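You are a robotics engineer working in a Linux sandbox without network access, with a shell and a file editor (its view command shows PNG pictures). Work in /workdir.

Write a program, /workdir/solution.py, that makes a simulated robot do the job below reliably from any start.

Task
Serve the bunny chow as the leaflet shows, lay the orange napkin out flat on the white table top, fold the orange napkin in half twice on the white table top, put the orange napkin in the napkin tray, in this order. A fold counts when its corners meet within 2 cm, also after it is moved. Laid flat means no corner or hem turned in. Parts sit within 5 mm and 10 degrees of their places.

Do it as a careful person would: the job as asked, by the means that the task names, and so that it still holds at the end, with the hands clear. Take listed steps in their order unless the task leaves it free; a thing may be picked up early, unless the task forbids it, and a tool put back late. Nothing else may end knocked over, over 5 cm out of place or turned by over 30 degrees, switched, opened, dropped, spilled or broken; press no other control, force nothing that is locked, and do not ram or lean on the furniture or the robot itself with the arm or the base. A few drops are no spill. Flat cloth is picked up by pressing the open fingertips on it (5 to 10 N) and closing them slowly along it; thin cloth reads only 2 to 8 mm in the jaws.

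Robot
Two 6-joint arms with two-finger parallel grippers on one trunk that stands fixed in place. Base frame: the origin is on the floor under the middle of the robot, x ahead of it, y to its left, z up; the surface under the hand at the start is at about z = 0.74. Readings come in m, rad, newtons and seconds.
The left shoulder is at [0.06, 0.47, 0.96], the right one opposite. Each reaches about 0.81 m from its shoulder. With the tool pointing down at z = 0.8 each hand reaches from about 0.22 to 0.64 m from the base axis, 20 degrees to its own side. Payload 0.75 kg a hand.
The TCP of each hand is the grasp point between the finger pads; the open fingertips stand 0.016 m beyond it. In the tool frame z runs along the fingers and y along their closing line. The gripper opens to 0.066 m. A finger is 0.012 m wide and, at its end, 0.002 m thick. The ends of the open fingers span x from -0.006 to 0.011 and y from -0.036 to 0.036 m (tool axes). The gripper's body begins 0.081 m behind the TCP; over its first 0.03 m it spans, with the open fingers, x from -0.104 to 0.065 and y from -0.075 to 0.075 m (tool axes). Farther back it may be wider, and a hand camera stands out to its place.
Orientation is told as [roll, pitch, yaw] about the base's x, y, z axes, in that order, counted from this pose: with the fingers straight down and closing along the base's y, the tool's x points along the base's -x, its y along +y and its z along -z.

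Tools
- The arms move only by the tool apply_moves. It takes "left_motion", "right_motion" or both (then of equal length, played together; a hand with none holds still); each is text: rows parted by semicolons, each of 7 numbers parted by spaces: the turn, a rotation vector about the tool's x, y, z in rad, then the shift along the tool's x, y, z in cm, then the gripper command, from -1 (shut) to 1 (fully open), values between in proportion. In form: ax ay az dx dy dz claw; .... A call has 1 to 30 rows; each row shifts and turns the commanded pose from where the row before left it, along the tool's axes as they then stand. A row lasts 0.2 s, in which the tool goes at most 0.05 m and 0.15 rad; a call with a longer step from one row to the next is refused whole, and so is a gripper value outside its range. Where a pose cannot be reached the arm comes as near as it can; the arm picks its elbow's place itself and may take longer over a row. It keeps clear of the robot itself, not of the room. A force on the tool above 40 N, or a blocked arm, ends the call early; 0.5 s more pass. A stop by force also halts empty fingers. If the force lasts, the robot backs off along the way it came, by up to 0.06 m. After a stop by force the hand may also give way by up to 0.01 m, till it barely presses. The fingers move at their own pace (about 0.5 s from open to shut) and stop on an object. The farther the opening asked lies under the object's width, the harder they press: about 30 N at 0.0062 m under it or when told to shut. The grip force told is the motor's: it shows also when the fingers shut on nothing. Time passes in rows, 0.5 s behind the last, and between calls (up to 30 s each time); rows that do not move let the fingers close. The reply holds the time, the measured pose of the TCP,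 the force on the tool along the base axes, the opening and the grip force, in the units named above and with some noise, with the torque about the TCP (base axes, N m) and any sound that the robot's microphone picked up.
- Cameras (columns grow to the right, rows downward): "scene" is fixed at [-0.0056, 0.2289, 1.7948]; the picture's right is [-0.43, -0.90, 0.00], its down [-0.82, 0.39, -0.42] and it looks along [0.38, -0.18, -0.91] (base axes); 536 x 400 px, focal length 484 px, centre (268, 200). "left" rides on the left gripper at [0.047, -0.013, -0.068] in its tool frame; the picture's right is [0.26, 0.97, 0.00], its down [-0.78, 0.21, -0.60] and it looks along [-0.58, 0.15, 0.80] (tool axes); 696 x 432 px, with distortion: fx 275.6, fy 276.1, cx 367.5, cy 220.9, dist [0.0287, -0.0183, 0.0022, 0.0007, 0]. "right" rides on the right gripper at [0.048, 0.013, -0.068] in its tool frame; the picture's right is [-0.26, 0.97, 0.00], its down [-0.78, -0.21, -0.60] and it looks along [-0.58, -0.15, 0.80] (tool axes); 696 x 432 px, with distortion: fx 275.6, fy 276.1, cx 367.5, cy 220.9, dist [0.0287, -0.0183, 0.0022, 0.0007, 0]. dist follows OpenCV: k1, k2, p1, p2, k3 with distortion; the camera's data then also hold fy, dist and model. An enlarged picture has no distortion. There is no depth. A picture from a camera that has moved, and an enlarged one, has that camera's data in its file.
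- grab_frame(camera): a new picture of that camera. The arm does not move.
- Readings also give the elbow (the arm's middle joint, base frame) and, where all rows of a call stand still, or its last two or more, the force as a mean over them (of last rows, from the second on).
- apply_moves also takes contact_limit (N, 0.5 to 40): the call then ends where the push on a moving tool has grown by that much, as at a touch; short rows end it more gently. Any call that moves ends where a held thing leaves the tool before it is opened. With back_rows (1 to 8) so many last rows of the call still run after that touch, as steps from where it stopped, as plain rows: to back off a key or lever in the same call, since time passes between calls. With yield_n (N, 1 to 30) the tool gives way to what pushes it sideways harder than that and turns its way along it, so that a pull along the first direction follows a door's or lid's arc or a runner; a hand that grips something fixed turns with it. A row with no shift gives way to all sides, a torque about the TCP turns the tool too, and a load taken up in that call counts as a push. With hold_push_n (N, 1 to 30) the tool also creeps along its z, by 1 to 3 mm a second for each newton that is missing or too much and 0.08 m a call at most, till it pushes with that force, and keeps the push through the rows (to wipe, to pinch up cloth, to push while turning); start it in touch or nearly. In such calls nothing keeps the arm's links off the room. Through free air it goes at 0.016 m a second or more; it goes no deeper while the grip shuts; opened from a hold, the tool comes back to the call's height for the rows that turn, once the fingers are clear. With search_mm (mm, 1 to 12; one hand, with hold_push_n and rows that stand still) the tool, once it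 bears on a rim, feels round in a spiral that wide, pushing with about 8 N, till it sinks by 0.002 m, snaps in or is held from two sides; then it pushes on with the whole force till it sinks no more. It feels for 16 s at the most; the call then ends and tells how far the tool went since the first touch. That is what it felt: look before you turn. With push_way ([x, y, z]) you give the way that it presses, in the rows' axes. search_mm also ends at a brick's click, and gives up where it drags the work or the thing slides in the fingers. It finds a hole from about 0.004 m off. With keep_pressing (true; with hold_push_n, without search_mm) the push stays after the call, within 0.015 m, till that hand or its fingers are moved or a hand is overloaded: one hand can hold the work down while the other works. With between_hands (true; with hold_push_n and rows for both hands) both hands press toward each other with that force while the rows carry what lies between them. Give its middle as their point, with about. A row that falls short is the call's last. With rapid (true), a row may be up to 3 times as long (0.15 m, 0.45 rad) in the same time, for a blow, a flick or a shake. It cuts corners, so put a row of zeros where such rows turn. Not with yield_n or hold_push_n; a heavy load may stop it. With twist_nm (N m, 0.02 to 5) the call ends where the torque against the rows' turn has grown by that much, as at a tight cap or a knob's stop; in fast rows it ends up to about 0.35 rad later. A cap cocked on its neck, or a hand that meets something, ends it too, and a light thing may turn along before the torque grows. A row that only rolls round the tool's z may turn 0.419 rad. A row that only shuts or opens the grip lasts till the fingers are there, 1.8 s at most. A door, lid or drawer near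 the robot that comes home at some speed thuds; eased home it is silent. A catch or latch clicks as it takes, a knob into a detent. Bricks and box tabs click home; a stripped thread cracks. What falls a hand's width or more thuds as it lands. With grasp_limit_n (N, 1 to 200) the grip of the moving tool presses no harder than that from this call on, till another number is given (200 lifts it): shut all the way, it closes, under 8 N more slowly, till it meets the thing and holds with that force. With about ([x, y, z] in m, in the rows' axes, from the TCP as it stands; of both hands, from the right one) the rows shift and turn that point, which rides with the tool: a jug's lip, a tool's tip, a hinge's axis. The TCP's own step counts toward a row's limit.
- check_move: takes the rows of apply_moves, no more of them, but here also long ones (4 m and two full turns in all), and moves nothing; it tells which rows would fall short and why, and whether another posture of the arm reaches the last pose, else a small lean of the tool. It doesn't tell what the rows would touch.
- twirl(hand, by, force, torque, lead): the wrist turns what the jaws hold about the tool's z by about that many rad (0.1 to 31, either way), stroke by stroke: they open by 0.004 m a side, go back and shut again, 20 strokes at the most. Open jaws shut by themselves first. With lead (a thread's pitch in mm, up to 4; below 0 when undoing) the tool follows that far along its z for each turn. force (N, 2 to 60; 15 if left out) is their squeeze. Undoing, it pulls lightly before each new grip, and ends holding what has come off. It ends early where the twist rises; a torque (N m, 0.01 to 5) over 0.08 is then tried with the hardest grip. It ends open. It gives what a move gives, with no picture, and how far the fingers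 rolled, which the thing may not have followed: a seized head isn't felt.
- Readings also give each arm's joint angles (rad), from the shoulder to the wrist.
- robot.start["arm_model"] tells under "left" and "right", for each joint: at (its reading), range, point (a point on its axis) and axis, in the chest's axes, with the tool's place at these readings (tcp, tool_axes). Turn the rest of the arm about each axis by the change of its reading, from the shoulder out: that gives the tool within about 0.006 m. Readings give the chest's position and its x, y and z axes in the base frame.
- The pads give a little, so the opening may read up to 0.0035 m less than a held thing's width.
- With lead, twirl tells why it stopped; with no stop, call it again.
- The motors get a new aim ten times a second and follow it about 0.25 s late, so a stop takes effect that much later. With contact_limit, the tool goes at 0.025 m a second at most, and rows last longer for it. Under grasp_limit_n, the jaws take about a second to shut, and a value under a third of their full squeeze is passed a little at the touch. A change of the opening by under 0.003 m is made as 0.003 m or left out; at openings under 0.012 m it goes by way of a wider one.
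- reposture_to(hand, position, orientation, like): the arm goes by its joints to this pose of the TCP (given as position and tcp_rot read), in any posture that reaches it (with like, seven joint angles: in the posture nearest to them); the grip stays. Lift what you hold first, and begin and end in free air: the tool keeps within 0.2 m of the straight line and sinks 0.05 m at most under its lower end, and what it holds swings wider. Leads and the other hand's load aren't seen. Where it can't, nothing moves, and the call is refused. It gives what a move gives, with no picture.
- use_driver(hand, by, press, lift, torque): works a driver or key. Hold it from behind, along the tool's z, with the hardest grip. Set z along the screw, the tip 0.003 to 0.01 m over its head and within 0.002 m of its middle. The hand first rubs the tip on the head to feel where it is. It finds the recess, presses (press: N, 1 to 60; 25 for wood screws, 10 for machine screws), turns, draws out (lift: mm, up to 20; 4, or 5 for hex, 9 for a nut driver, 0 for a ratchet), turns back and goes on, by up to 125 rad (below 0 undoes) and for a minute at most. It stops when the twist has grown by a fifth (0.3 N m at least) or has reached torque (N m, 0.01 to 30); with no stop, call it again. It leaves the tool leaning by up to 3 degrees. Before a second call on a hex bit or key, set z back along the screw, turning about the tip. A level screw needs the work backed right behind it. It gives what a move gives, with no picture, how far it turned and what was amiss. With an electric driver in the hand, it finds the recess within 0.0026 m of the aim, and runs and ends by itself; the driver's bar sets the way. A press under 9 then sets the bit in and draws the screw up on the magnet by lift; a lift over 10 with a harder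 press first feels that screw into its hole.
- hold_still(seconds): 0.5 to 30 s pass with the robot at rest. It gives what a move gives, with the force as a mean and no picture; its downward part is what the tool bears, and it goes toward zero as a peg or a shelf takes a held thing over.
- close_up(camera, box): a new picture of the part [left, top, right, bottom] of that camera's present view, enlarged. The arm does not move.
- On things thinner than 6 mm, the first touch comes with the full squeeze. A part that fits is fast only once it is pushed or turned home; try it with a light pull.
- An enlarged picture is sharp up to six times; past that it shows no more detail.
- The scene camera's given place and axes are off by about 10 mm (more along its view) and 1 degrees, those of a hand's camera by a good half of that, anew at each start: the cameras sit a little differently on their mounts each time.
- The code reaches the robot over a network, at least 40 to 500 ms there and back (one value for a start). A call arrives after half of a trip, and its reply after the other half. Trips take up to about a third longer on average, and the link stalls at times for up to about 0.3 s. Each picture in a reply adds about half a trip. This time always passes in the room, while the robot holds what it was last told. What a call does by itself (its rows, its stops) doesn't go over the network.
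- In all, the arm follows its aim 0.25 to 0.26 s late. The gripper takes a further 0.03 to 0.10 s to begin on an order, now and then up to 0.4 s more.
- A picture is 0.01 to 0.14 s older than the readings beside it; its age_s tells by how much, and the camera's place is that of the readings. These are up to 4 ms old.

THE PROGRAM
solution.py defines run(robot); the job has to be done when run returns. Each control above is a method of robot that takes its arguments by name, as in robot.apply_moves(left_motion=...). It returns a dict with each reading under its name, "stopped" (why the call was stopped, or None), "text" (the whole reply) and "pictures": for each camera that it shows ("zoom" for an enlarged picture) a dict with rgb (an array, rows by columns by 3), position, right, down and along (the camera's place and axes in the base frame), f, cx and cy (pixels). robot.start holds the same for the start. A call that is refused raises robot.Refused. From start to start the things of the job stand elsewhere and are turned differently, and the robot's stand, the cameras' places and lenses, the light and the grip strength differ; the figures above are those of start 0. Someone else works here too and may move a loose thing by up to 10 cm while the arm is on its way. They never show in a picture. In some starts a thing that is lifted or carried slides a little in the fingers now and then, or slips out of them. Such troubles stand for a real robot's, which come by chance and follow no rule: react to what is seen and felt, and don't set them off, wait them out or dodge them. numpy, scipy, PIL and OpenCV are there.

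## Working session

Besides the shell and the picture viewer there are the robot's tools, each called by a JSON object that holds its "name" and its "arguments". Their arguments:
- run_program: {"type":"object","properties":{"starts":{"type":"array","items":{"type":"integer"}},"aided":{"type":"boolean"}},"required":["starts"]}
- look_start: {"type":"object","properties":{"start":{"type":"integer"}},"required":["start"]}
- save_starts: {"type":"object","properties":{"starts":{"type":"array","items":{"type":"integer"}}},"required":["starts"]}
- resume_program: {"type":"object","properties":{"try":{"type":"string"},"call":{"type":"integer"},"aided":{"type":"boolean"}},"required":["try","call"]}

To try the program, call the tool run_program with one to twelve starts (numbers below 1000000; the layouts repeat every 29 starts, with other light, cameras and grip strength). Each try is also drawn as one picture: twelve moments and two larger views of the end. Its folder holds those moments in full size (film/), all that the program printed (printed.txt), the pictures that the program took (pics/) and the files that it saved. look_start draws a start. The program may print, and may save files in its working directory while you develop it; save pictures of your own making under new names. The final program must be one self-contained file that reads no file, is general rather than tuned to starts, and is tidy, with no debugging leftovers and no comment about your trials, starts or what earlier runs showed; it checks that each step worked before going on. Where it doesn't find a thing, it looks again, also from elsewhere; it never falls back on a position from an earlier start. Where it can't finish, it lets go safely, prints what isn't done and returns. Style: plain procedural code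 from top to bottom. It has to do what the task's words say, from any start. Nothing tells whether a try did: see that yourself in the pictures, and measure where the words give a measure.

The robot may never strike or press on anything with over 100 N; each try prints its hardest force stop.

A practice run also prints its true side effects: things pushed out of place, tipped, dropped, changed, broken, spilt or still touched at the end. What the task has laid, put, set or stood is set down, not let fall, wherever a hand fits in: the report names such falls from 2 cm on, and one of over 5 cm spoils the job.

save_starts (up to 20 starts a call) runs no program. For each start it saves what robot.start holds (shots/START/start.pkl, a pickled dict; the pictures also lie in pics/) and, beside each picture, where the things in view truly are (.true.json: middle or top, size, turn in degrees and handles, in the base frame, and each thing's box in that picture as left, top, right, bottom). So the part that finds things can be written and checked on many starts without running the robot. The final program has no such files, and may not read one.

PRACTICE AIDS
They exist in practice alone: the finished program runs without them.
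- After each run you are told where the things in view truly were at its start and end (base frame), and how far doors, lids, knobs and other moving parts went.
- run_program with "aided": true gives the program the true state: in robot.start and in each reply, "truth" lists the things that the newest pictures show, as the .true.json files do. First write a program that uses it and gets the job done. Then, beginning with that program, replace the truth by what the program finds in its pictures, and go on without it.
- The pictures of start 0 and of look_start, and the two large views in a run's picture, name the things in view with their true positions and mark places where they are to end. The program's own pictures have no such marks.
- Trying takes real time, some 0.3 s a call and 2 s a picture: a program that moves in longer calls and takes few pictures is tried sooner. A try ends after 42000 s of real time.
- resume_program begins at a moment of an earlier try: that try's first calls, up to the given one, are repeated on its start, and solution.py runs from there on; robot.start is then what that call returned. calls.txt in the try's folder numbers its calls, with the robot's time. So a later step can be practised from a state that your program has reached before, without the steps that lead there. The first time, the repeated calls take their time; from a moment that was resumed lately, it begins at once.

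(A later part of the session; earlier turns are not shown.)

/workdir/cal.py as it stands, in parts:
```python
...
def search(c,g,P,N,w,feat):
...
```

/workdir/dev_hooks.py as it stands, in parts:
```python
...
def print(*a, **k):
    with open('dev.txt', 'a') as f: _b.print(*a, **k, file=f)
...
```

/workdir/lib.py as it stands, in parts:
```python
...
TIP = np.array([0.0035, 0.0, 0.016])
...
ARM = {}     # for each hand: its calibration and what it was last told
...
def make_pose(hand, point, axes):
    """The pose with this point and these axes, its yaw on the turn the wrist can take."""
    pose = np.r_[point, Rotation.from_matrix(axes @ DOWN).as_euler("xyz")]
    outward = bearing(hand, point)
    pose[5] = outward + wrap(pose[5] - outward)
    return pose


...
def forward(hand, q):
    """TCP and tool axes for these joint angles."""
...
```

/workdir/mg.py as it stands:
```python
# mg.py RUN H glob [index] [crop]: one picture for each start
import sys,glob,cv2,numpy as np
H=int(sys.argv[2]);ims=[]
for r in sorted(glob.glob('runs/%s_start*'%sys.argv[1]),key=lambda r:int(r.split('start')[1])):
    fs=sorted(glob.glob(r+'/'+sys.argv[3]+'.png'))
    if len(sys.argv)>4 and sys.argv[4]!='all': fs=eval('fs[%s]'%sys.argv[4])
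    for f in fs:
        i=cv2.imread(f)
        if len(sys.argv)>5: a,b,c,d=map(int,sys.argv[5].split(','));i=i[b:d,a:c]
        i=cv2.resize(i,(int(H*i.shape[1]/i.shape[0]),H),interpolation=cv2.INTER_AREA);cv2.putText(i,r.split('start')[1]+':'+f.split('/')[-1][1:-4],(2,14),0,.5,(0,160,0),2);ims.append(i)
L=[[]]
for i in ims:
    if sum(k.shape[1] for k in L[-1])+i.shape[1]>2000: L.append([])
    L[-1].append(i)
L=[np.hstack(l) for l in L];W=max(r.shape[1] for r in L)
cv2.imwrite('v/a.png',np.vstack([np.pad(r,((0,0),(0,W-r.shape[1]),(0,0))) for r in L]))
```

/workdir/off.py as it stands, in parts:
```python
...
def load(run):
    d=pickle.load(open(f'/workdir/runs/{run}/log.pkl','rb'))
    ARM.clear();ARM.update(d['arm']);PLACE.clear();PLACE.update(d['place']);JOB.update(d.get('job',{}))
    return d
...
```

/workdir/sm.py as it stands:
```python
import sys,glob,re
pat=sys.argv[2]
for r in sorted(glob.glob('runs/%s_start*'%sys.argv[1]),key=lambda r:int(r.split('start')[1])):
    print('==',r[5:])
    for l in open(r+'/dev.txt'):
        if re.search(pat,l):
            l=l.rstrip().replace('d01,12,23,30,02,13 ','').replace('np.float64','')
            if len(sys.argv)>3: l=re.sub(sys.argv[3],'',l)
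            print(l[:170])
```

```bash
cd /workdir && head -c 6000 runs/111_start14/dev.txt | tail -c 1500 >/dev/null; python3 sm.py 111 '^F2|^TRAY|L2 share|CHECK' | cut -c1-150 | head -90; python3 mg.py 121 250 'x*L2*' all
```

```text
== 111_start1
L2 share 0.487 [0.89 0.93 0.72 0.67] [-9. -5.  4.  6.] 587,179,3 588,-110,13 597,-113,1 588,183,2 open 0.51 top 13 [289, 15, 296, 4, 292, 293]
   CHECK 2 ok
L2 share 0.483 [0.94 0.89 0.79 0.82] [-3. -3. -2.  0.] 578,-65,2 290,-61,14 286,-70,1 583,-67,2 open 0.52 top 14 [288, 16, 297, 5, 292, 293]
   CHECK 2 ok
   CHECK 4 ok
F2 max 31 rel -1,1,1 2,29,6 -12,26,11 c3 [580. -76.   2.] open 0.27 top 20
TRAY max 34 rel 2,1,0 5,30,-15 -7,32,-10 c3 [432. 306.  27.] open 0.28 top 27
TRAY max 44 rel -1,3,1 0,39,5 -13,41,12 c3 [446. 312.   7.] open 0.29 top 22
== 111_start2
L2 share 0.450 [0.84 0.68 0.8  0.66] [-19.  -7.  -2.   1.] 550,154,22 528,-111,5 575,-117,2 556,179,2 open 0.47 top 22 [266, 47, 297, 33, 273, 291]
   CHECK 2 ok
L2 share 0.455 [0.72 0.87 0.92 0.82] [-21.  -8.  -1.   4.] 556,-42,23 289,-30,4 287,-79,2 580,-49,2 open 0.48 top 23 [268, 49, 295, 33, 272, 292]
   CHECK 2 ok
   CHECK 4 ok
F2 max 65 rel 6,40,7 7,63,2 -12,1,4 c3 [557. -50.   1.] open 0.24 top 25
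TRAY max 71 rel 8,52,-4 11,70,-4 -7,11,-1 c3 [421. 379.  14.] open 0.26 top 29
TRAY max 72 rel 8,54,3 10,72,3 -8,14,6 c3 [430. 396.   7.] open 0.26 top 28
== 111_start3
== 111_start7
L2 share 0.478 [0.35 0.89 0.66 0.75] [-11.  -5.  -2.   4.] 568,185,1 574,-103,14 561,-109,1 562,170,1 open 0.49 top 15 [288, 19, 279, 16, 294, 274]
   CHECK 2 ok
L2 share 0.480 [0.82 0.6  0.77 0.35] [-11.  -2. -11.   3.] 579,-62,1 295,-80,14 288,-68,1 564,-56,1 open 0.51 top 15 [285, 19, 276, 16, 291, 270]
   CHECK 2 ok
   CHECK 4 ok
F2 max 25 rel 16,-9,1 11,-2,13 9,10,15 c3 [567. -59.   0.] open 0.26 top 16
TRAY max 36 rel 2,7,-1 -5,20,10 -5,33,13 c3 [438. 489.   9.] open 0.27 top 24
TRAY max 40 rel 3,8,0 -8,22,14 -26,29,10 c3 [440. 499.   6.] open 0.28 top 27
== 111_start10
L2 share 0.477 [0.76 0.95 0.83 0.49] [-15.  -3.  -4.   4.] 531,167,20 521,-112,15 565,-124,1 558,165,8 open 0.5 top 26 [279, 48, 289, 30, 294, 280]
   CHECK 2 ok
L2 share 0.478 [0.84 0.7  0.88 0.49] [-10.  -3.  -3.   1.] 574,-24,21 293,-34,14 284,-79,1 575,-56,8 open 0.51 top 24 [281, 48, 292, 35, 296, 283]
   CHECK 2 ok
   CHECK 4 ok
F2 max 57 rel 6,17,4 11,42,2 -15,-8,-3 c3 [556. -58.   8.] open 0.26 top 18
TRAY max 46 rel 9,8,-8 17,31,-17 -9,-5,-3 c3 [528. 417.  32.] open 0.26 top 32
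TRAY max 56 rel 6,21,1 10,55,2 -14,12,9 c3 [546. 423.  13.] open 0.27 top 26
== 111_start11
L2 share 0.467 [0.72 0.88 0.57 0.  ] [ -6.  -4. -16.   2.] 575,170,11 559,-108,1 537,-117,1 568,177,4 open 0.5 top 15 [279, 24, 296, 12, 290, 285]
   CHECK 2 ok
L2 share 0.479 [0.76 0.56 0.48 0.5 ] [ -5.  -3. -13.   5.] 571,-48,12 298,-79,1 284,-59,1 578,-39,4 open 0.5 top 15 [275, 24, 295, 14, 287, 283]
   CHECK 2 ok
   CHECK 4 ok
F2 max 32 rel 0,-6,5 -2,-17,13 6,14,11 c3 [561. -45.   2.] open 0.26 top 18
TRAY max 31 rel 2,3,6 -1,2,15 4,30,9 c3 [400. 257.   7.] open 0.26 top 24
== 111_start12
L2 share 0.472 [0.79 0.9  0.83 0.84] [-13.  -7.  -2.  -1.] 567,122,3 583,-157,6 582,-157,1 565,135,3 open 0.49 top 13 [279, 5, 293, 13, 279, 293]
   CHECK 2 ok
L2 share 0.478 [0.71 0.96 0.81 0.69] [-11.  -4.  -1.   9.] 565,-75,1 284,-95,5 285,-94,1 577,-73,3 open 0.5 top 13 [282, 4, 293, 12, 281, 294]
   CHECK 2 ok
   CHECK 4 ok
F2 max 32 rel -5,-2,1 -21,7,16 -31,-3,5 c3 [572. -66.   3.] open 0.27 top 20
TRAY max 29 rel -2,1,-1 -17,13,-1 -26,6,-11 c3 [491. 190.  27.] open 0.28 top 27
TRAY max 33 rel -3,3,3 -20,19,16 -30,13,5 c3 [513. 198.   8.] open 0.29 top 26
== 111_start13
L2 share 0.484 [0.83 0.86 0.93 0.82] [-7. -1.  1.  1.] 568,150,12 483,-89,2 545,-147,4 575,148,1 open 0.51 top 19 [254, 85, 297, 13, 298, 254]
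   CHECK 2 ok
L2 share 0.485 [0.77 0.91 0.77 0.73] [-6. -2.  1.  1.] 565,-60,13 319,-13,2 272,-84,4 566,-66,1 open 0.51 top 20 [251, 85, 295, 13, 294, 253]
   CHECK 2 ok
   CHECK 4 ok
F2 max 123 rel 1,2,6 -50,113,1 -9,12,6 c3 [544. -69.   1.] open 0.26 top 18
TRAY max 127 rel 3,4,6 -49,118,-1 -4,23,3 c3 [378. 204.   8.] open 0.27 top 28
TRAY max 127 rel 3,4,7 -48,118,0 -5,23,3 c3 [395. 219.   7.] open 0.27 top 24
== 111_start14
L2 share 0.481 [0.8  0.88 0.85 0.73] [-4. -1. -4.  2.] 554,182,12 593,-102,11 591,-113,1 560,180,1 open 0.51 top 14 [287, 15, 295, 13, 298, 284]
   CHECK 2 ok
L2 share 0.481 [0.74 0.91 0.69 0.81] [-7. -5.  0.  4.] 574,-57,12 287,-75,12 276,-73,1 571,-64,1 open 0.51 top 13 [288, 16, 295, 13, 299, 284]
   CHECK 2 ok
   CHECK 4 BAD
F2 max 56 rel 6,6,6 -23,-6,5 -46,-4,23 c3 [547. -77.   1.] open 0.29 top 24
TRAY max 53 rel 6,8,6 -22,9,8 -43,19,24 c3 [541. 359.   7.] open 0.29 top 31
TRAY max 54 rel 7,10,7 -23,10,10 -43,21,25 c3 [550. 367.   6.] open 0.29 top 31
== 111_start15
L2 share 0.481 [0.81 0.86 0.87 0.38] [-8.  1. -7.  3.] 529,186,10 553,-96,2 551,-101,1 528,195,1 open 0.51 top 12 [283, 5, 297, 13, 288, 292]
   CHECK 2 ok
L2 share 0.479 [0.73 0.94 0.86 0.77] [-3. -1. -4.  0.] 535,-64,14 251,-80,2 247,-78,1 543,-62,2 open 0.5 top 14 [285, 5, 296, 15, 289, 293]
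   CHECK 2 ok
L2 share 0.478 [0.77 0.82 0.86 0.79] [-6. -5. -1.  1.] 524,-68,15 236,-86,6 240,-84,2 531,-68,2 open 0.5 top 15 [289, 6, 291, 15, 285, 296]
   CHECK 2 ok
L2 share 0.475 [0.83 0.88 0.76 0.76] [-4. -3. -5. -3.] 521,-71,15 232,-74,1 237,-89,1 529,-69,2 open 0.51 top 18 [289, 16, 293, 15, 285, 297]
   CHECK 2 ok
   CHECK 4 ok
F2 max 26 rel -4,-13,-2 14,-14,-9 19,-6,-13 c3 [237. -71.  14.] open 0.27 top 17
TRAY max 34 rel -3,-8,-6 26,-9,-11 30,-6,-15 c3 [278. 496.  21.] open 0.28 top 35
TRAY max 34 rel -3,-9,-6 25,-10,-11 30,-8,-15 c3 [280. 488.  21.] open 0.28 top 34
== 111_start16
L2 share 0.495 [0.76 0.94 0.96 0.82] [-3.  8. -4.  2.] 539,180,13 573,-97,15 582,-104,1 526,169,2 open 0.51 top 16 [279, 18, 279, 20, 287, 270]
   CHECK 2 ok
L2 share 0.485 [0.95 0.91 0.85 0.6 ] [-6.  1. -3.  1.] 560,-54,22 283,-74,15 276,-84,1 551,-44,2 open 0.5 top 22 [278, 19, 278, 24, 286, 270]
   CHECK 2 ok
```

View /workdir/v/a.png

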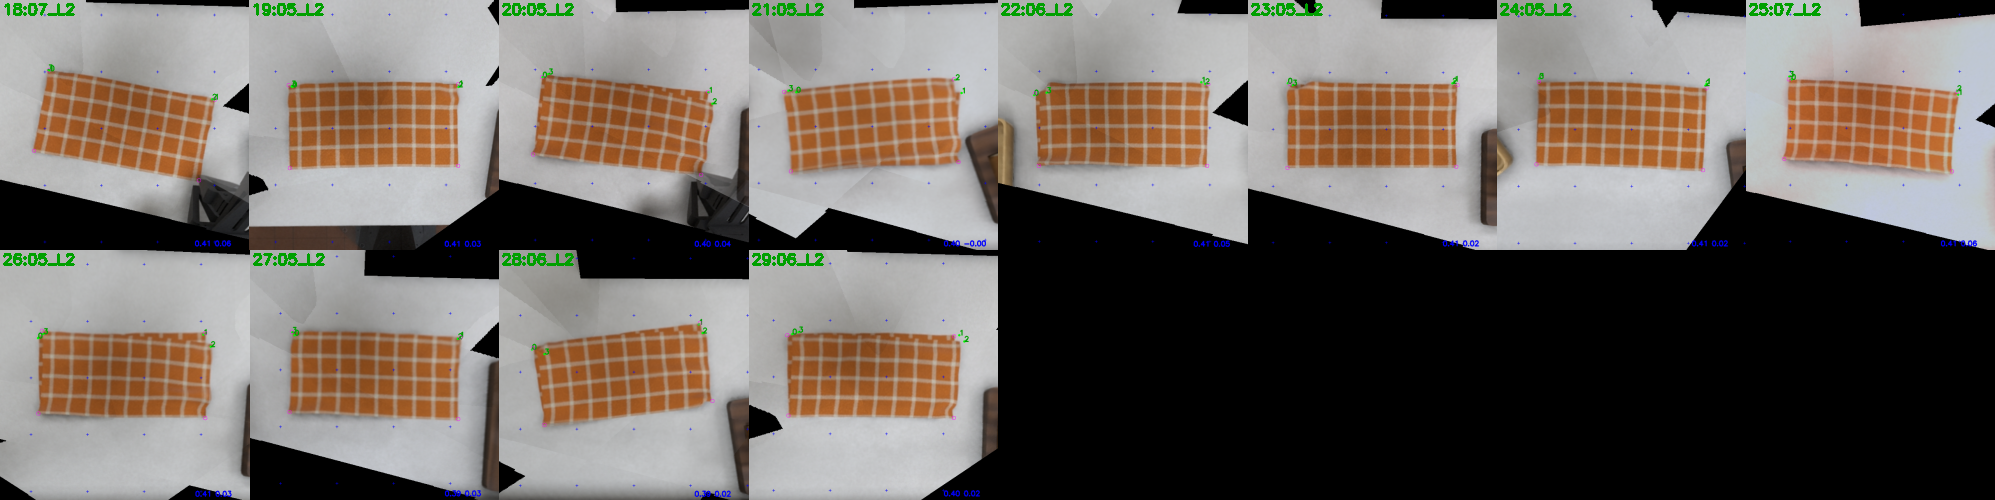

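```bash
cd /workdir && grep -n "def turn_strip" -B1 -A32 src_bak_2140/p8_fold.py; grep -n "turn_strip" -B6 -A8 src_bak_2140/p9_run.py; cat src/p6_board.py | sed -n 33,72p; grep -n "def laid" -A6 src/*.py; grep -n "def own_frame" -A6 src/*.py; grep -n "def circle" -A4 src/*.py
```

```text
141-
142:def turn_strip(forward):
143-    """Turn the once folded napkin a quarter round on the table, its fold to the left, with a fingertip of each hand."""
144-    start, sign = cloth_box(), np.sign(forward[0])
145-    end = np.r_[JOB["spot"][0] + 0.004, min(JOB["spot"][1], 0.0), -sign * np.pi / 2]
146-    places = [start + share * (end - start) for share in np.linspace(0, 1, 7)]
147-    slide([{hand: cloth_pose(hand, laid([0.0, SIDE[hand] * 0.12], place), 0.0, place[2] + sign * np.pi / 2)[0] for hand in HANDS} for place in places])
148-    JOB["cloth"] = end[:2] + circle(0.1)
149-
150-
151-def lies_in_layers(layers):
152-    """Look at the napkin.  Gives its corners if it lies as a clean rectangle of so many layers, else None."""
153-    views = see_napkin()
154-    if views is None:
155-        return None
156-    corners = spread_corners(views)
157-    sides = np.sort(length(corners[:, :2] - np.roll(corners[:, :2], 1, 0)))
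158-    excess = sides - NAPKIN / np.repeat([min(layers, 2), max(layers / 2, 1)], 2)
159-    nap('L%d share %.3f %s %s' % (layers, cloth_share(), corners[:, 3].round(2), (excess * 1e3).round())); topmap('L%d' % layers, views, cloth_box()[:2], marks=corners[:, :2])  #D
160-    return corners if excess.min() > -0.03 and excess.max() < 0.016 and 0.88 < layers * cloth_share() < 1.08 else None
161-
162-
163-def fold_surely(corners, layers):
164-    """Fold the napkin, taking it anew where a grip fails.  Gives the direction once the fold is seen to be good, else None."""
165-    for _ in range(3):
166-        forward = fold(corners, layers)
167-        if forward is not None:
168-            return None if lies_in_layers(2 * layers) is None else forward
169-        corners = lies_in_layers(layers)
170-        if corners is None:
171-            break
172-    return None
173-
174-
31-    JOB["done"].append("napkin laid flat")
32-    JOB['Q'] = corners; checkpoint('flat')  #D
33-    forward = fold_surely(corners, 1)
34-    if forward is None:
35-        return None
36-    JOB['fw'] = forward; checkpoint('f1')  #D
37:    turn_strip(forward)
38-    corners = lies_in_layers(2)
39-    if corners is None:
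40-        return None
41-    JOB["done"].append("first fold")
42-    JOB['Q'] = corners; checkpoint('turned')  #D
43-    return fold_surely(corners, 2)
44-
45-

def slide_board(target):
    """Push the board, with what is on it, sideways to this point.  True once it is seen there."""
    for _ in range(8):
        if not see_board():
            return False
        ahead, aside = np.clip(target[:2] - PLACE["board"][:2], -0.06, 0.06)
        print('   slide', PLACE['board'], target)  #D
        if abs(aside) < 0.012:
            return True
        sign, plans = np.sign(aside), []
        before = np.array([0, -0.014 * sign, 0, 0, 0, 0])
        after = np.array([np.clip(ahead, -0.2 * abs(aside), 0.2 * abs(aside)), aside, 0, 0, 0, 0])
        for hand in HANDS:
            poses = push_poses(hand, sign)
            cost = (awkwardness(hand, poses, np.full(len(poses), OPENING), ["board", "heap"]) + np.abs(poses[:, 4])
                    + strain(hand, poses + before) + strain(hand, poses + after))
            plans.append((cost.min(), hand, cost.argmin()))
        cost, hand, choice = min(plans)
        if cost > 100:
            return False
        planned = push_poses(hand, sign)[choice]
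        print('   push', hand, planned, cost)  #D
        park(other(hand))
        travel(hand, raised(planned + before, 0.06), OPENING)
        measure(look(hand), "board", 0.14)
        pose = push_poses(hand, sign)[choice]
        if length(pose[:2] - planned[:2]) < 0.015:
            lower({hand: pose + before}, [0.03, 0.012, 0.0])
            creep({hand: pose + after}, pace=0.005)
            glide({hand: [pose + after + before, raised(pose + after + before, 0.07)]}, pace=0.012)
            renew_aim(hand)
            settle("board", PLACE["board"] + after[:3])
    return False


def make_room():
    """Push the board to the right until the napkin has room beside it."""
    excess = outline("board")[:, 1].max() - (JOB["spot"][1] - 0.195)
    return excess < 0.012 or slide_board(PLACE["board"][:2] - [0, excess])
src/p2_sight.py:298:def laid(loop, place):
src/p2_sight.py-299-    """A loop, given in a thing's frame, on the table's plan."""
src/p2_sight.py-300-    return place[:2] + np.asarray(loop) @ turn(2, place[2])[:2, :2].T
src/p2_sight.py-301-
src/p2_sight.py-302-
src/p2_sight.py-303-def outline(name):
src/p2_sight.py-304-    return at_height(laid(FOOTPRINT[name], PLACE[name]), TABLE)
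src/p2_sight.py:396:def own_frame(place, points):
src/p2_sight.py-397-    return (points[..., :2] - place[:2]) @ turn(2, place[2])[:2, :2]
src/p2_sight.py-398-
src/p2_sight.py-399-
src/p2_sight.py-400-def distance_to(name, points):
src/p2_sight.py-401-    """How far these points lie beside a thing, and how far above it."""
src/p2_sight.py-402-    half_x, half_y, radius, height = SIZE[name]
src/p2_sight.py:154:def circle(radius, centre=(0.0, 0.0)):
src/p2_sight.py-155-    return rounded(radius, radius, radius, centre)
src/p2_sight.py-156-
src/p2_sight.py-157-
src/p2_sight.py-158-def edge_points(loop, contrast, step):
```

```bash
cd /workdir && python3 sm.py 121 '^LAY|stop:|END|stroke|pair' | cut -c1-150 | sed -e 's/ open .*//' | head -120
```

```text
== 121_start18
LAY share 0.268 slack 205 [0.88 0.74 0.88 0.52] 387,225,1 353,150,13 387,83,4 484,277,1
   pair [array([0.484, 0.277, 4.08 , 0.93 ]), array([0.386, 0.081, 1.12 , 0.903])]
LAY share 0.872 slack 26 [0.45 0.86 0.94 0.36] 360,213,1 314,-75,1 580,-113,1 600,168,1
LAY share 0.896 slack 14 [0.78 0.85 0.89 0.42] 356,207,1 309,-81,1 586,-113,1 613,177,1
LAY share 0.908 slack 12 [0.81 0.91 0.94 0.56] 350,216,1 304,-76,1 590,-107,1 609,181,1
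LAY share 0.924 slack 10 [0.63 0.89 0.9  0.59] 348,221,1 297,-69,1 586,-112,1 602,182,1
   [416] stop:  [('right', "row 3: the arm would meet the robot's body; short by 0.008 m and 0.0 rad)")]
   [417] stop:  [('right', "row 1: the arm would meet the robot's body; short by 0.005 m and 0.0 rad)")]
   [420] stop:  [('right', "row 1: the arm would meet the robot's body; short by 0.019 m and 0.0 rad)")]
   [424] stop:  [('right', "row 1: the arm would meet the robot's body; short by 0.016 m and 0.0 rad)")]
   [440] stop: row 1 (left hand): the force on the tool passed its limit a []
END ['loaf', 'plug', 'chutney', 'carrot', 'raita', 'spoon', 'napkin laid flat', 'first fold', 'second fold', 'board back in its place'] 1003.1
== 121_start19
LAY share 0.278 slack 199 [0.93 0.34 0.85 0.82] 433,206,0 396,166,16 453,49,1 541,247,2
   pair [array([0.541, 0.251, 3.84 , 0.941]), array([0.453, 0.053, 1.28 , 0.86 ])]
LAY share 0.921 slack 24 [0.34 0.85 0.97 0.33] 304,178,1 302,-111,1 585,-116,2 574,171,1
LAY share 0.965 slack 6 [0.72 0.87 0.95 0.4 ] 295,171,1 295,-121,1 586,-114,4 585,180,1
END ['loaf', 'plug', 'chutney', 'carrot', 'raita', 'spoon', 'napkin laid flat', 'first fold', 'second fold', 'napkin in the tray', 'board back in its 
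== 121_start20
LAY share 0.296 slack 222 [0.47 0.   0.   0.87] 415,139,0 391,61,29 494,0,1 508,198,2
   pair [array([0.509, 0.199, 4.16 , 0.93 ]), array([0.493, 0.001, 1.6  , 0.917])]
LAY share 0.909 slack 26 [0.47 0.92 0.98 0.44] 344,210,1 302,-80,1 584,-118,1 598,170,1
LAY share 0.954 slack 4 [0.78 0.91 0.97 0.41] 327,203,1 295,-88,1 583,-116,1 614,175,3
   [319] stop:  [('right', "row 4: the arm would meet the robot's body; short by 0.008 m and 0.0 rad)")]
   [320] stop:  [('right', "row 1: the arm would meet the robot's body; short by 0.017 m and 0.0 rad)")]
   [341] stop: row 2 (left hand): the force on the tool passed its limit a []
END ['loaf', 'plug', 'chutney', 'carrot', 'raita', 'spoon', 'napkin laid flat', 'first fold', 'second fold', 'board back in its place'] 654.1
== 121_start21
LAY share 0.346 slack 196 [0.55 0.   0.77 0.  ] 340,133,1 320,76,18 402,-16,1 445,220,1
   pair [array([0.443, 0.225, 4.24 , 0.516]), array([ 0.401, -0.011,  1.44 ,  0.819])]
LAY share 0.908 slack 16 [0.61 0.88 0.9  0.6 ] 283,147,1 318,-141,1 580,-120,1 568,170,1
LAY share 0.963 slack 7 [0.67 0.87 0.79 0.4 ] 283,141,1 312,-150,1 596,-119,1 572,177,1
END ['loaf', 'plug', 'chutney', 'carrot', 'raita', 'spoon', 'napkin laid flat', 'first fold', 'second fold', 'napkin in the tray', 'board back in its 
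== 121_start22
LAY share 0.289 slack 221 [0.85 0.   0.82 0.  ] 404,67,0 370,8,6 425,-100,6 503,92,1
   pair [array([0.509, 0.112, 4.   , 0.822]), array([ 0.423, -0.106,  1.28 ,  0.834])]
LAY share 0.907 slack 29 [0.   0.9  0.96 0.43] 276,195,1 291,-90,1 572,-84,1 550,184,1
LAY share 0.935 slack 14 [0.36 0.89 0.98 0.61] 279,192,1 287,-97,1 575,-78,1 553,201,1
LAY share 0.953 slack 4 [0.37 0.9  0.89 0.61] 277,197,1 287,-96,2 577,-82,1 556,197,1
   [331] stop:  [('right', "row 5: the arm would meet the robot's body; short by 0.014 m and 0.0 rad)")]
END ['loaf', 'plug', 'chutney', 'carrot', 'raita', 'spoon', 'napkin laid flat', 'first fold', 'second fold', 'board back in its place'] 618.4
== 121_start23
LAY share 0.260 slack 219 [0.93 0.   0.85 0.  ] 427,220,1 451,106,8 458,61,1 512,270,4
   pair [array([0.512, 0.266, 3.92 , 0.978]), array([0.454, 0.058, 1.28 , 0.858])]
LAY share 0.886 slack 35 [0.36 0.94 0.99 0.72] 301,184,1 302,-105,1 582,-111,1 562,155,1
LAY share 0.950 slack 6 [0.4  0.91 0.98 0.7 ] 293,173,1 292,-120,1 582,-115,1 575,161,1
END ['loaf', 'plug', 'chutney', 'carrot', 'raita', 'spoon', 'napkin laid flat', 'first fold', 'second fold', 'napkin in the tray', 'board back in its 
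== 121_start24
LAY share 0.298 slack 222 [0.83 0.   0.84 0.  ] 435,68,0 382,-13,3 426,-80,1 550,125,1
   pair [array([0.544, 0.124, 4.08 , 0.795]), array([ 0.418, -0.08 ,  0.96 ,  0.848])]
LAY share 0.900 slack 32 [0.   0.92 0.92 0.53] 307,176,1 298,-113,1 581,-125,1 574,162,1
LAY share 0.957 slack 6 [0.92 0.83 0.97 0.44] 291,166,1 288,-126,1 579,-123,1 583,171,5
   [333] stop: row 1 (left hand): the held thing left the tool; the comman []
END ['loaf', 'plug', 'chutney', 'carrot', 'raita', 'spoon', 'napkin laid flat', 'first fold', 'second fold', 'board back in its place'] 672.0
== 121_start25
LAY share 0.244 slack 225 [0.51 0.   0.53 0.9 ] 359,170,0 339,112,11 432,32,1 430,231,1
   pair [array([0.441, 0.229, 4.16 , 0.39 ]), array([0.427, 0.031, 1.68 , 0.886])]
LAY share 0.901 slack 22 [0.8  0.8  0.76 0.72] 310,210,1 290,-80,1 578,-102,2 581,183,3
LAY share 0.901 slack 39 [0.87 0.94 0.51 0.75] 298,201,1 283,-91,1 574,-105,4 585,188,5
LAY share 0.874 slack 33 [0.96 0.81 0.93 0.74] 313,196,1 286,-87,1 570,-84,4 593,200,5
LAY share 0.942 slack 7 [0.91 0.9  0.83 0.79] 303,208,1 283,-85,1 573,-99,4 594,196,5
END ['loaf', 'plug', 'chutney', 'carrot', 'raita', 'spoon', 'napkin laid flat', 'first fold', 'second fold', 'napkin in the tray', 'board back in its 
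== 121_start26
LAY share 0.299 slack 191 [0.9  0.35 0.85 0.47] 356,202,1 325,152,26 407,47,2 441,266,8
   pair [array([0.447, 0.268, 4.24 , 0.885]), array([0.411, 0.046, 1.52 , 0.828])]
LAY share 0.888 slack 18 [0.76 0.96 0.98 0.64] 304,191,1 298,-97,1 572,-106,1 584,178,4
LAY share 0.932 slack 7 [0.87 0.93 0.95 0.63] 296,185,1 292,-107,1 573,-104,1 586,185,7
END ['loaf', 'plug', 'chutney', 'carrot', 'raita', 'spoon', 'napkin laid flat', 'first fold', 'second fold', 'board back in its place'] 639.9
== 121_start27
LAY share 0.280 slack 209 [0.86 0.35 0.86 0.  ] 385,148,0 348,87,27 454,4,1 475,211,1
   pair [array([0.477, 0.208, 4.08 , 0.857]), array([0.453, 0.004, 1.52 , 0.86 ])]
LAY share 0.889 slack 38 [0.   0.87 0.96 0.57] 263,183,1 260,-104,2 533,-117,1 524,172,1
LAY share 0.944 slack 12 [0.66 0.85 0.97 0.52] 258,176,1 255,-113,1 543,-108,1 549,186,1
   [326] stop:  [('left ', "row 5: the arm would meet the robot's body; short by 0.011 m and 0.0 rad)")]
END ['loaf', 'plug', 'chutney', 'carrot', 'raita', 'spoon', 'napkin laid flat', 'first fold', 'second fold', 'board back in its place'] 691.6
== 121_start28
   [255] stop:  [('right', "row 1: the arm would meet the robot's body; short by 0.004 m and 0.017 ra")]
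LAY share 0.286 slack 208 [0.   0.38 0.87 0.55] 299,117,0 271,44,9 338,-29,1 404,162,1
   pair [array([0.42 , 0.168, 3.84 , 0.48 ]), array([ 0.34 , -0.03 ,  1.44 ,  0.859])]
LAY share 0.901 slack 20 [0.69 0.86 0.85 0.52] 240,149,1 281,-136,1 545,-108,1 506,178,1
LAY share 0.939 slack 14 [0.56 0.93 0.91 0.  ] 239,145,1 278,-146,1 563,-103,1 515,176,1
LAY share 0.935 slack 7 [0.67 0.97 0.93 0.31] 238,147,1 281,-142,1 568,-104,1 514,173,1
   [376] stop:  [('left ', "row 3: the arm would meet the robot's body; short by 0.005 m and 0.0 rad)")]
   [494] stop: row 2 (right hand): the force on the tool passed its limit  []
END ['loaf', 'plug', 'chutney', 'carrot', 'raita', 'spoon', 'napkin laid flat', 'first fold', 'second fold', 'board back in its place'] 868.2
== 121_start29
LAY share 0.264 slack 224 [0.   0.5  0.85 0.  ] 447,205,1 422,133,9 506,51,1 531,258,3
   pair [array([0.529, 0.266, 4.   , 0.875]), array([0.505, 0.062, 1.6  , 0.831])]
LAY share 0.882 slack 21 [0.67 0.57 0.92 0.5 ] 296,155,1 306,-124,1 579,-121,1 580,167,3
LAY share 0.921 slack 16 [0.79 0.97 0.92 0.67] 297,177,5 294,-113,1 584,-126,1 583,166,4
LAY share 0.945 slack 3 [0.85 0.94 0.91 0.67] 292,172,6 291,-123,1 586,-124,1 583,170,4
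   [341] stop:  [('left ', "row 5: the arm would meet the robot's body; short by 0.01 m and 0.0 rad)")]
   touch [1 0 0] 7N   [358] stop: row 9 (left hand): the held thing left the tool; the comman []
   [398] stop: row 2 (right hand): the force on the tool passed its limit  []
END ['loaf', 'plug', 'chutney', 'carrot', 'raita', 'spoon', 'napkin laid flat', 'first fold', 'second fold', 'board back in its place'] 716.3
```

```bash
cd /workdir && cat > stops.py <<'E'
import glob,re,pickle,sys
exec(open('lib.py').read())
np.set_printoptions(precision=3,suppress=True,linewidth=200)
for r in sorted(glob.glob('runs/%s_start*'%sys.argv[1])):
    d=pickle.load(open(r+'/log.pkl','rb'));ARM.update(d['arm'])
    for m in re.finditer(r'\[(\d+)\] stop: (.*)',open(r+'/dev.txt').read()):
        c=int(m.group(1));h='left' if 'left' in m.group(2) else 'right';row=int(re.search(r'row (\d+)',m.group(2)).group(1))
        for j in d['jl']:
            if j['call']==c and j['hand']==h:
                q=j['cmd'][min(row,len(j['cmd']))-1];t,a=forward(h,q);t2,a2=forward(h,j['q'])
                print(r[-7:],c,h,m.group(2)[-60:][:40],len(j['cmd']),make_pose(h,t+a@TIP,a),'at',make_pose(h,t2+a2@TIP,a2)[:3],'q',q,j['F'])
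E
python3 stops.py 121
```

```text
start18 416 right ould meet the robot's body; short by 0.0 7 [ 0.3   -0.046  0.77  -0.652 -0.158  1.495] at [ 0.305 -0.053  0.749] q [ 1.315  0.637  1.783 -1.031  0.735  0.674] [2.7, 9.1, -8.3]
start18 417 right ould meet the robot's body; short by 0.0 27 [ 0.305 -0.053  0.767 -0.643 -0.129  1.498] at [ 0.305 -0.053  0.763] q [ 1.296  0.638  1.79  -1.014  0.731  0.631] [2.2, 8.7, -7.6]
start18 420 right ould meet the robot's body; short by 0.0 26 [ 0.306 -0.053  0.783 -0.643 -0.129  1.496] at [ 0.305 -0.054  0.764] q [ 1.296  0.6    1.79  -0.979  0.752  0.585] [2.2, 5.9, -7.2]
start18 424 right ould meet the robot's body; short by 0.0 26 [ 0.305 -0.054  0.783 -0.643 -0.129  1.494] at [ 0.305 -0.055  0.766] q [ 1.296  0.597  1.792 -0.978  0.754  0.586] [1.3, 5.2, -7.6]
start18 440 left w 1 (left hand): the force on the tool p 2 [ 0.454  0.183  0.75  -0.655 -0.097 -0.067] at [0.472 0.145 0.746] q [-0.379  0.672  1.804 -1.101  0.674  0.618] [-2.0, 1.5, 4.0]
start20 319 right ould meet the robot's body; short by 0.0 7 [ 0.304 -0.066  0.779 -0.667 -0.093  1.628] at [ 0.306 -0.071  0.755] q [ 1.29   0.563  1.897 -1.107  0.675  0.591] [3.5, 7.7, -8.1]
start20 320 right ould meet the robot's body; short by 0.0 27 [ 0.307 -0.071  0.772 -0.651 -0.068  1.627] at [ 0.306 -0.071  0.755] q [ 1.276  0.576  1.893 -1.083  0.672  0.552] [2.3, 7.3, -8.0]
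start20 341 left w 2 (left hand): the force on the tool p 2 [ 0.419  0.177  0.752 -0.653  0.046 -0.051] at [0.433 0.146 0.75 ] q [-0.408  0.65   1.844 -1.047  0.737  0.465] [-3.1, 1.1, 4.1]
start22 331 right ould meet the robot's body; short by 0.0 7 [ 0.303 -0.058  0.79  -0.664 -0.082  1.87 ] at [ 0.306 -0.062  0.759] q [ 1.253  0.495  1.977 -1.227  0.517  0.471] [3.4, 8.0, -8.3]
start24 333 left w 1 (left hand): the held thing left the 1 [ 0.443  0.139  0.765  0.071 -0.19  -1.575] at [0.435 0.145 0.748] q [-0.673  0.663  1.56  -0.153  0.75   0.999] [-2.1, 1.1, 0.4]
start27 326 left ould meet the robot's body; short by 0.0 7 [ 0.302  0.165  0.788  0.639 -0.127 -1.611] at [0.305 0.171 0.767] q [-1.185  0.34   2.291  1.386  0.535 -0.864] [4.2, -6.9, -8.6]
start28 255 right ould meet the robot's body; short by 0.0 8 [ 0.25  -0.163  0.746  0.027  0.161  1.688] at [ 0.248 -0.166  0.748] q [ 1.065  0.525  1.921 -0.096  0.844 -0.552] [-4.4, -4.6, 1.9]
start28 376 left ould meet the robot's body; short by 0.0 7 [ 0.303  0.153  0.77   0.653 -0.107 -1.473] at [0.311 0.161 0.755] q [-1.231  0.458  2.169  1.247  0.644 -0.88 ] [6.6, -7.3, -11.1]
start28 494 right w 2 (right hand): the force on the tool  2 [ 0.299 -0.414  0.772  0.038  0.504 -1.457] at [ 0.303 -0.414  0.744] q [-0.209  0.25   2.495  0.811  0.704  0.549] [1.8, -2.7, 5.4]
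start29 341 left would meet the robot's body; short by 0. 7 [ 0.302  0.156  0.788  0.614 -0.167 -1.62 ] at [0.304 0.161 0.768] q [-1.17   0.339  2.279  1.399  0.485 -0.873] [4.1, -7.0, -8.6]
start29 358 left w 9 (left hand): the held thing left the 9 [ 0.4    0.02   0.729 -0.044  0.019  0.031] at [0.402 0.014 0.746] q [-0.903  1.019  0.971 -0.046  1.128 -0.915] [5.6, -5.8, 1.2]
start29 398 right w 2 (right hand): the force on the tool  2 [ 0.29  -0.412  0.754  0.028  0.392 -1.493] at [ 0.286 -0.405  0.744] q [-0.12   0.254  2.553  0.828  0.542  0.617] [-1.5, -0.1, 1.6]
```

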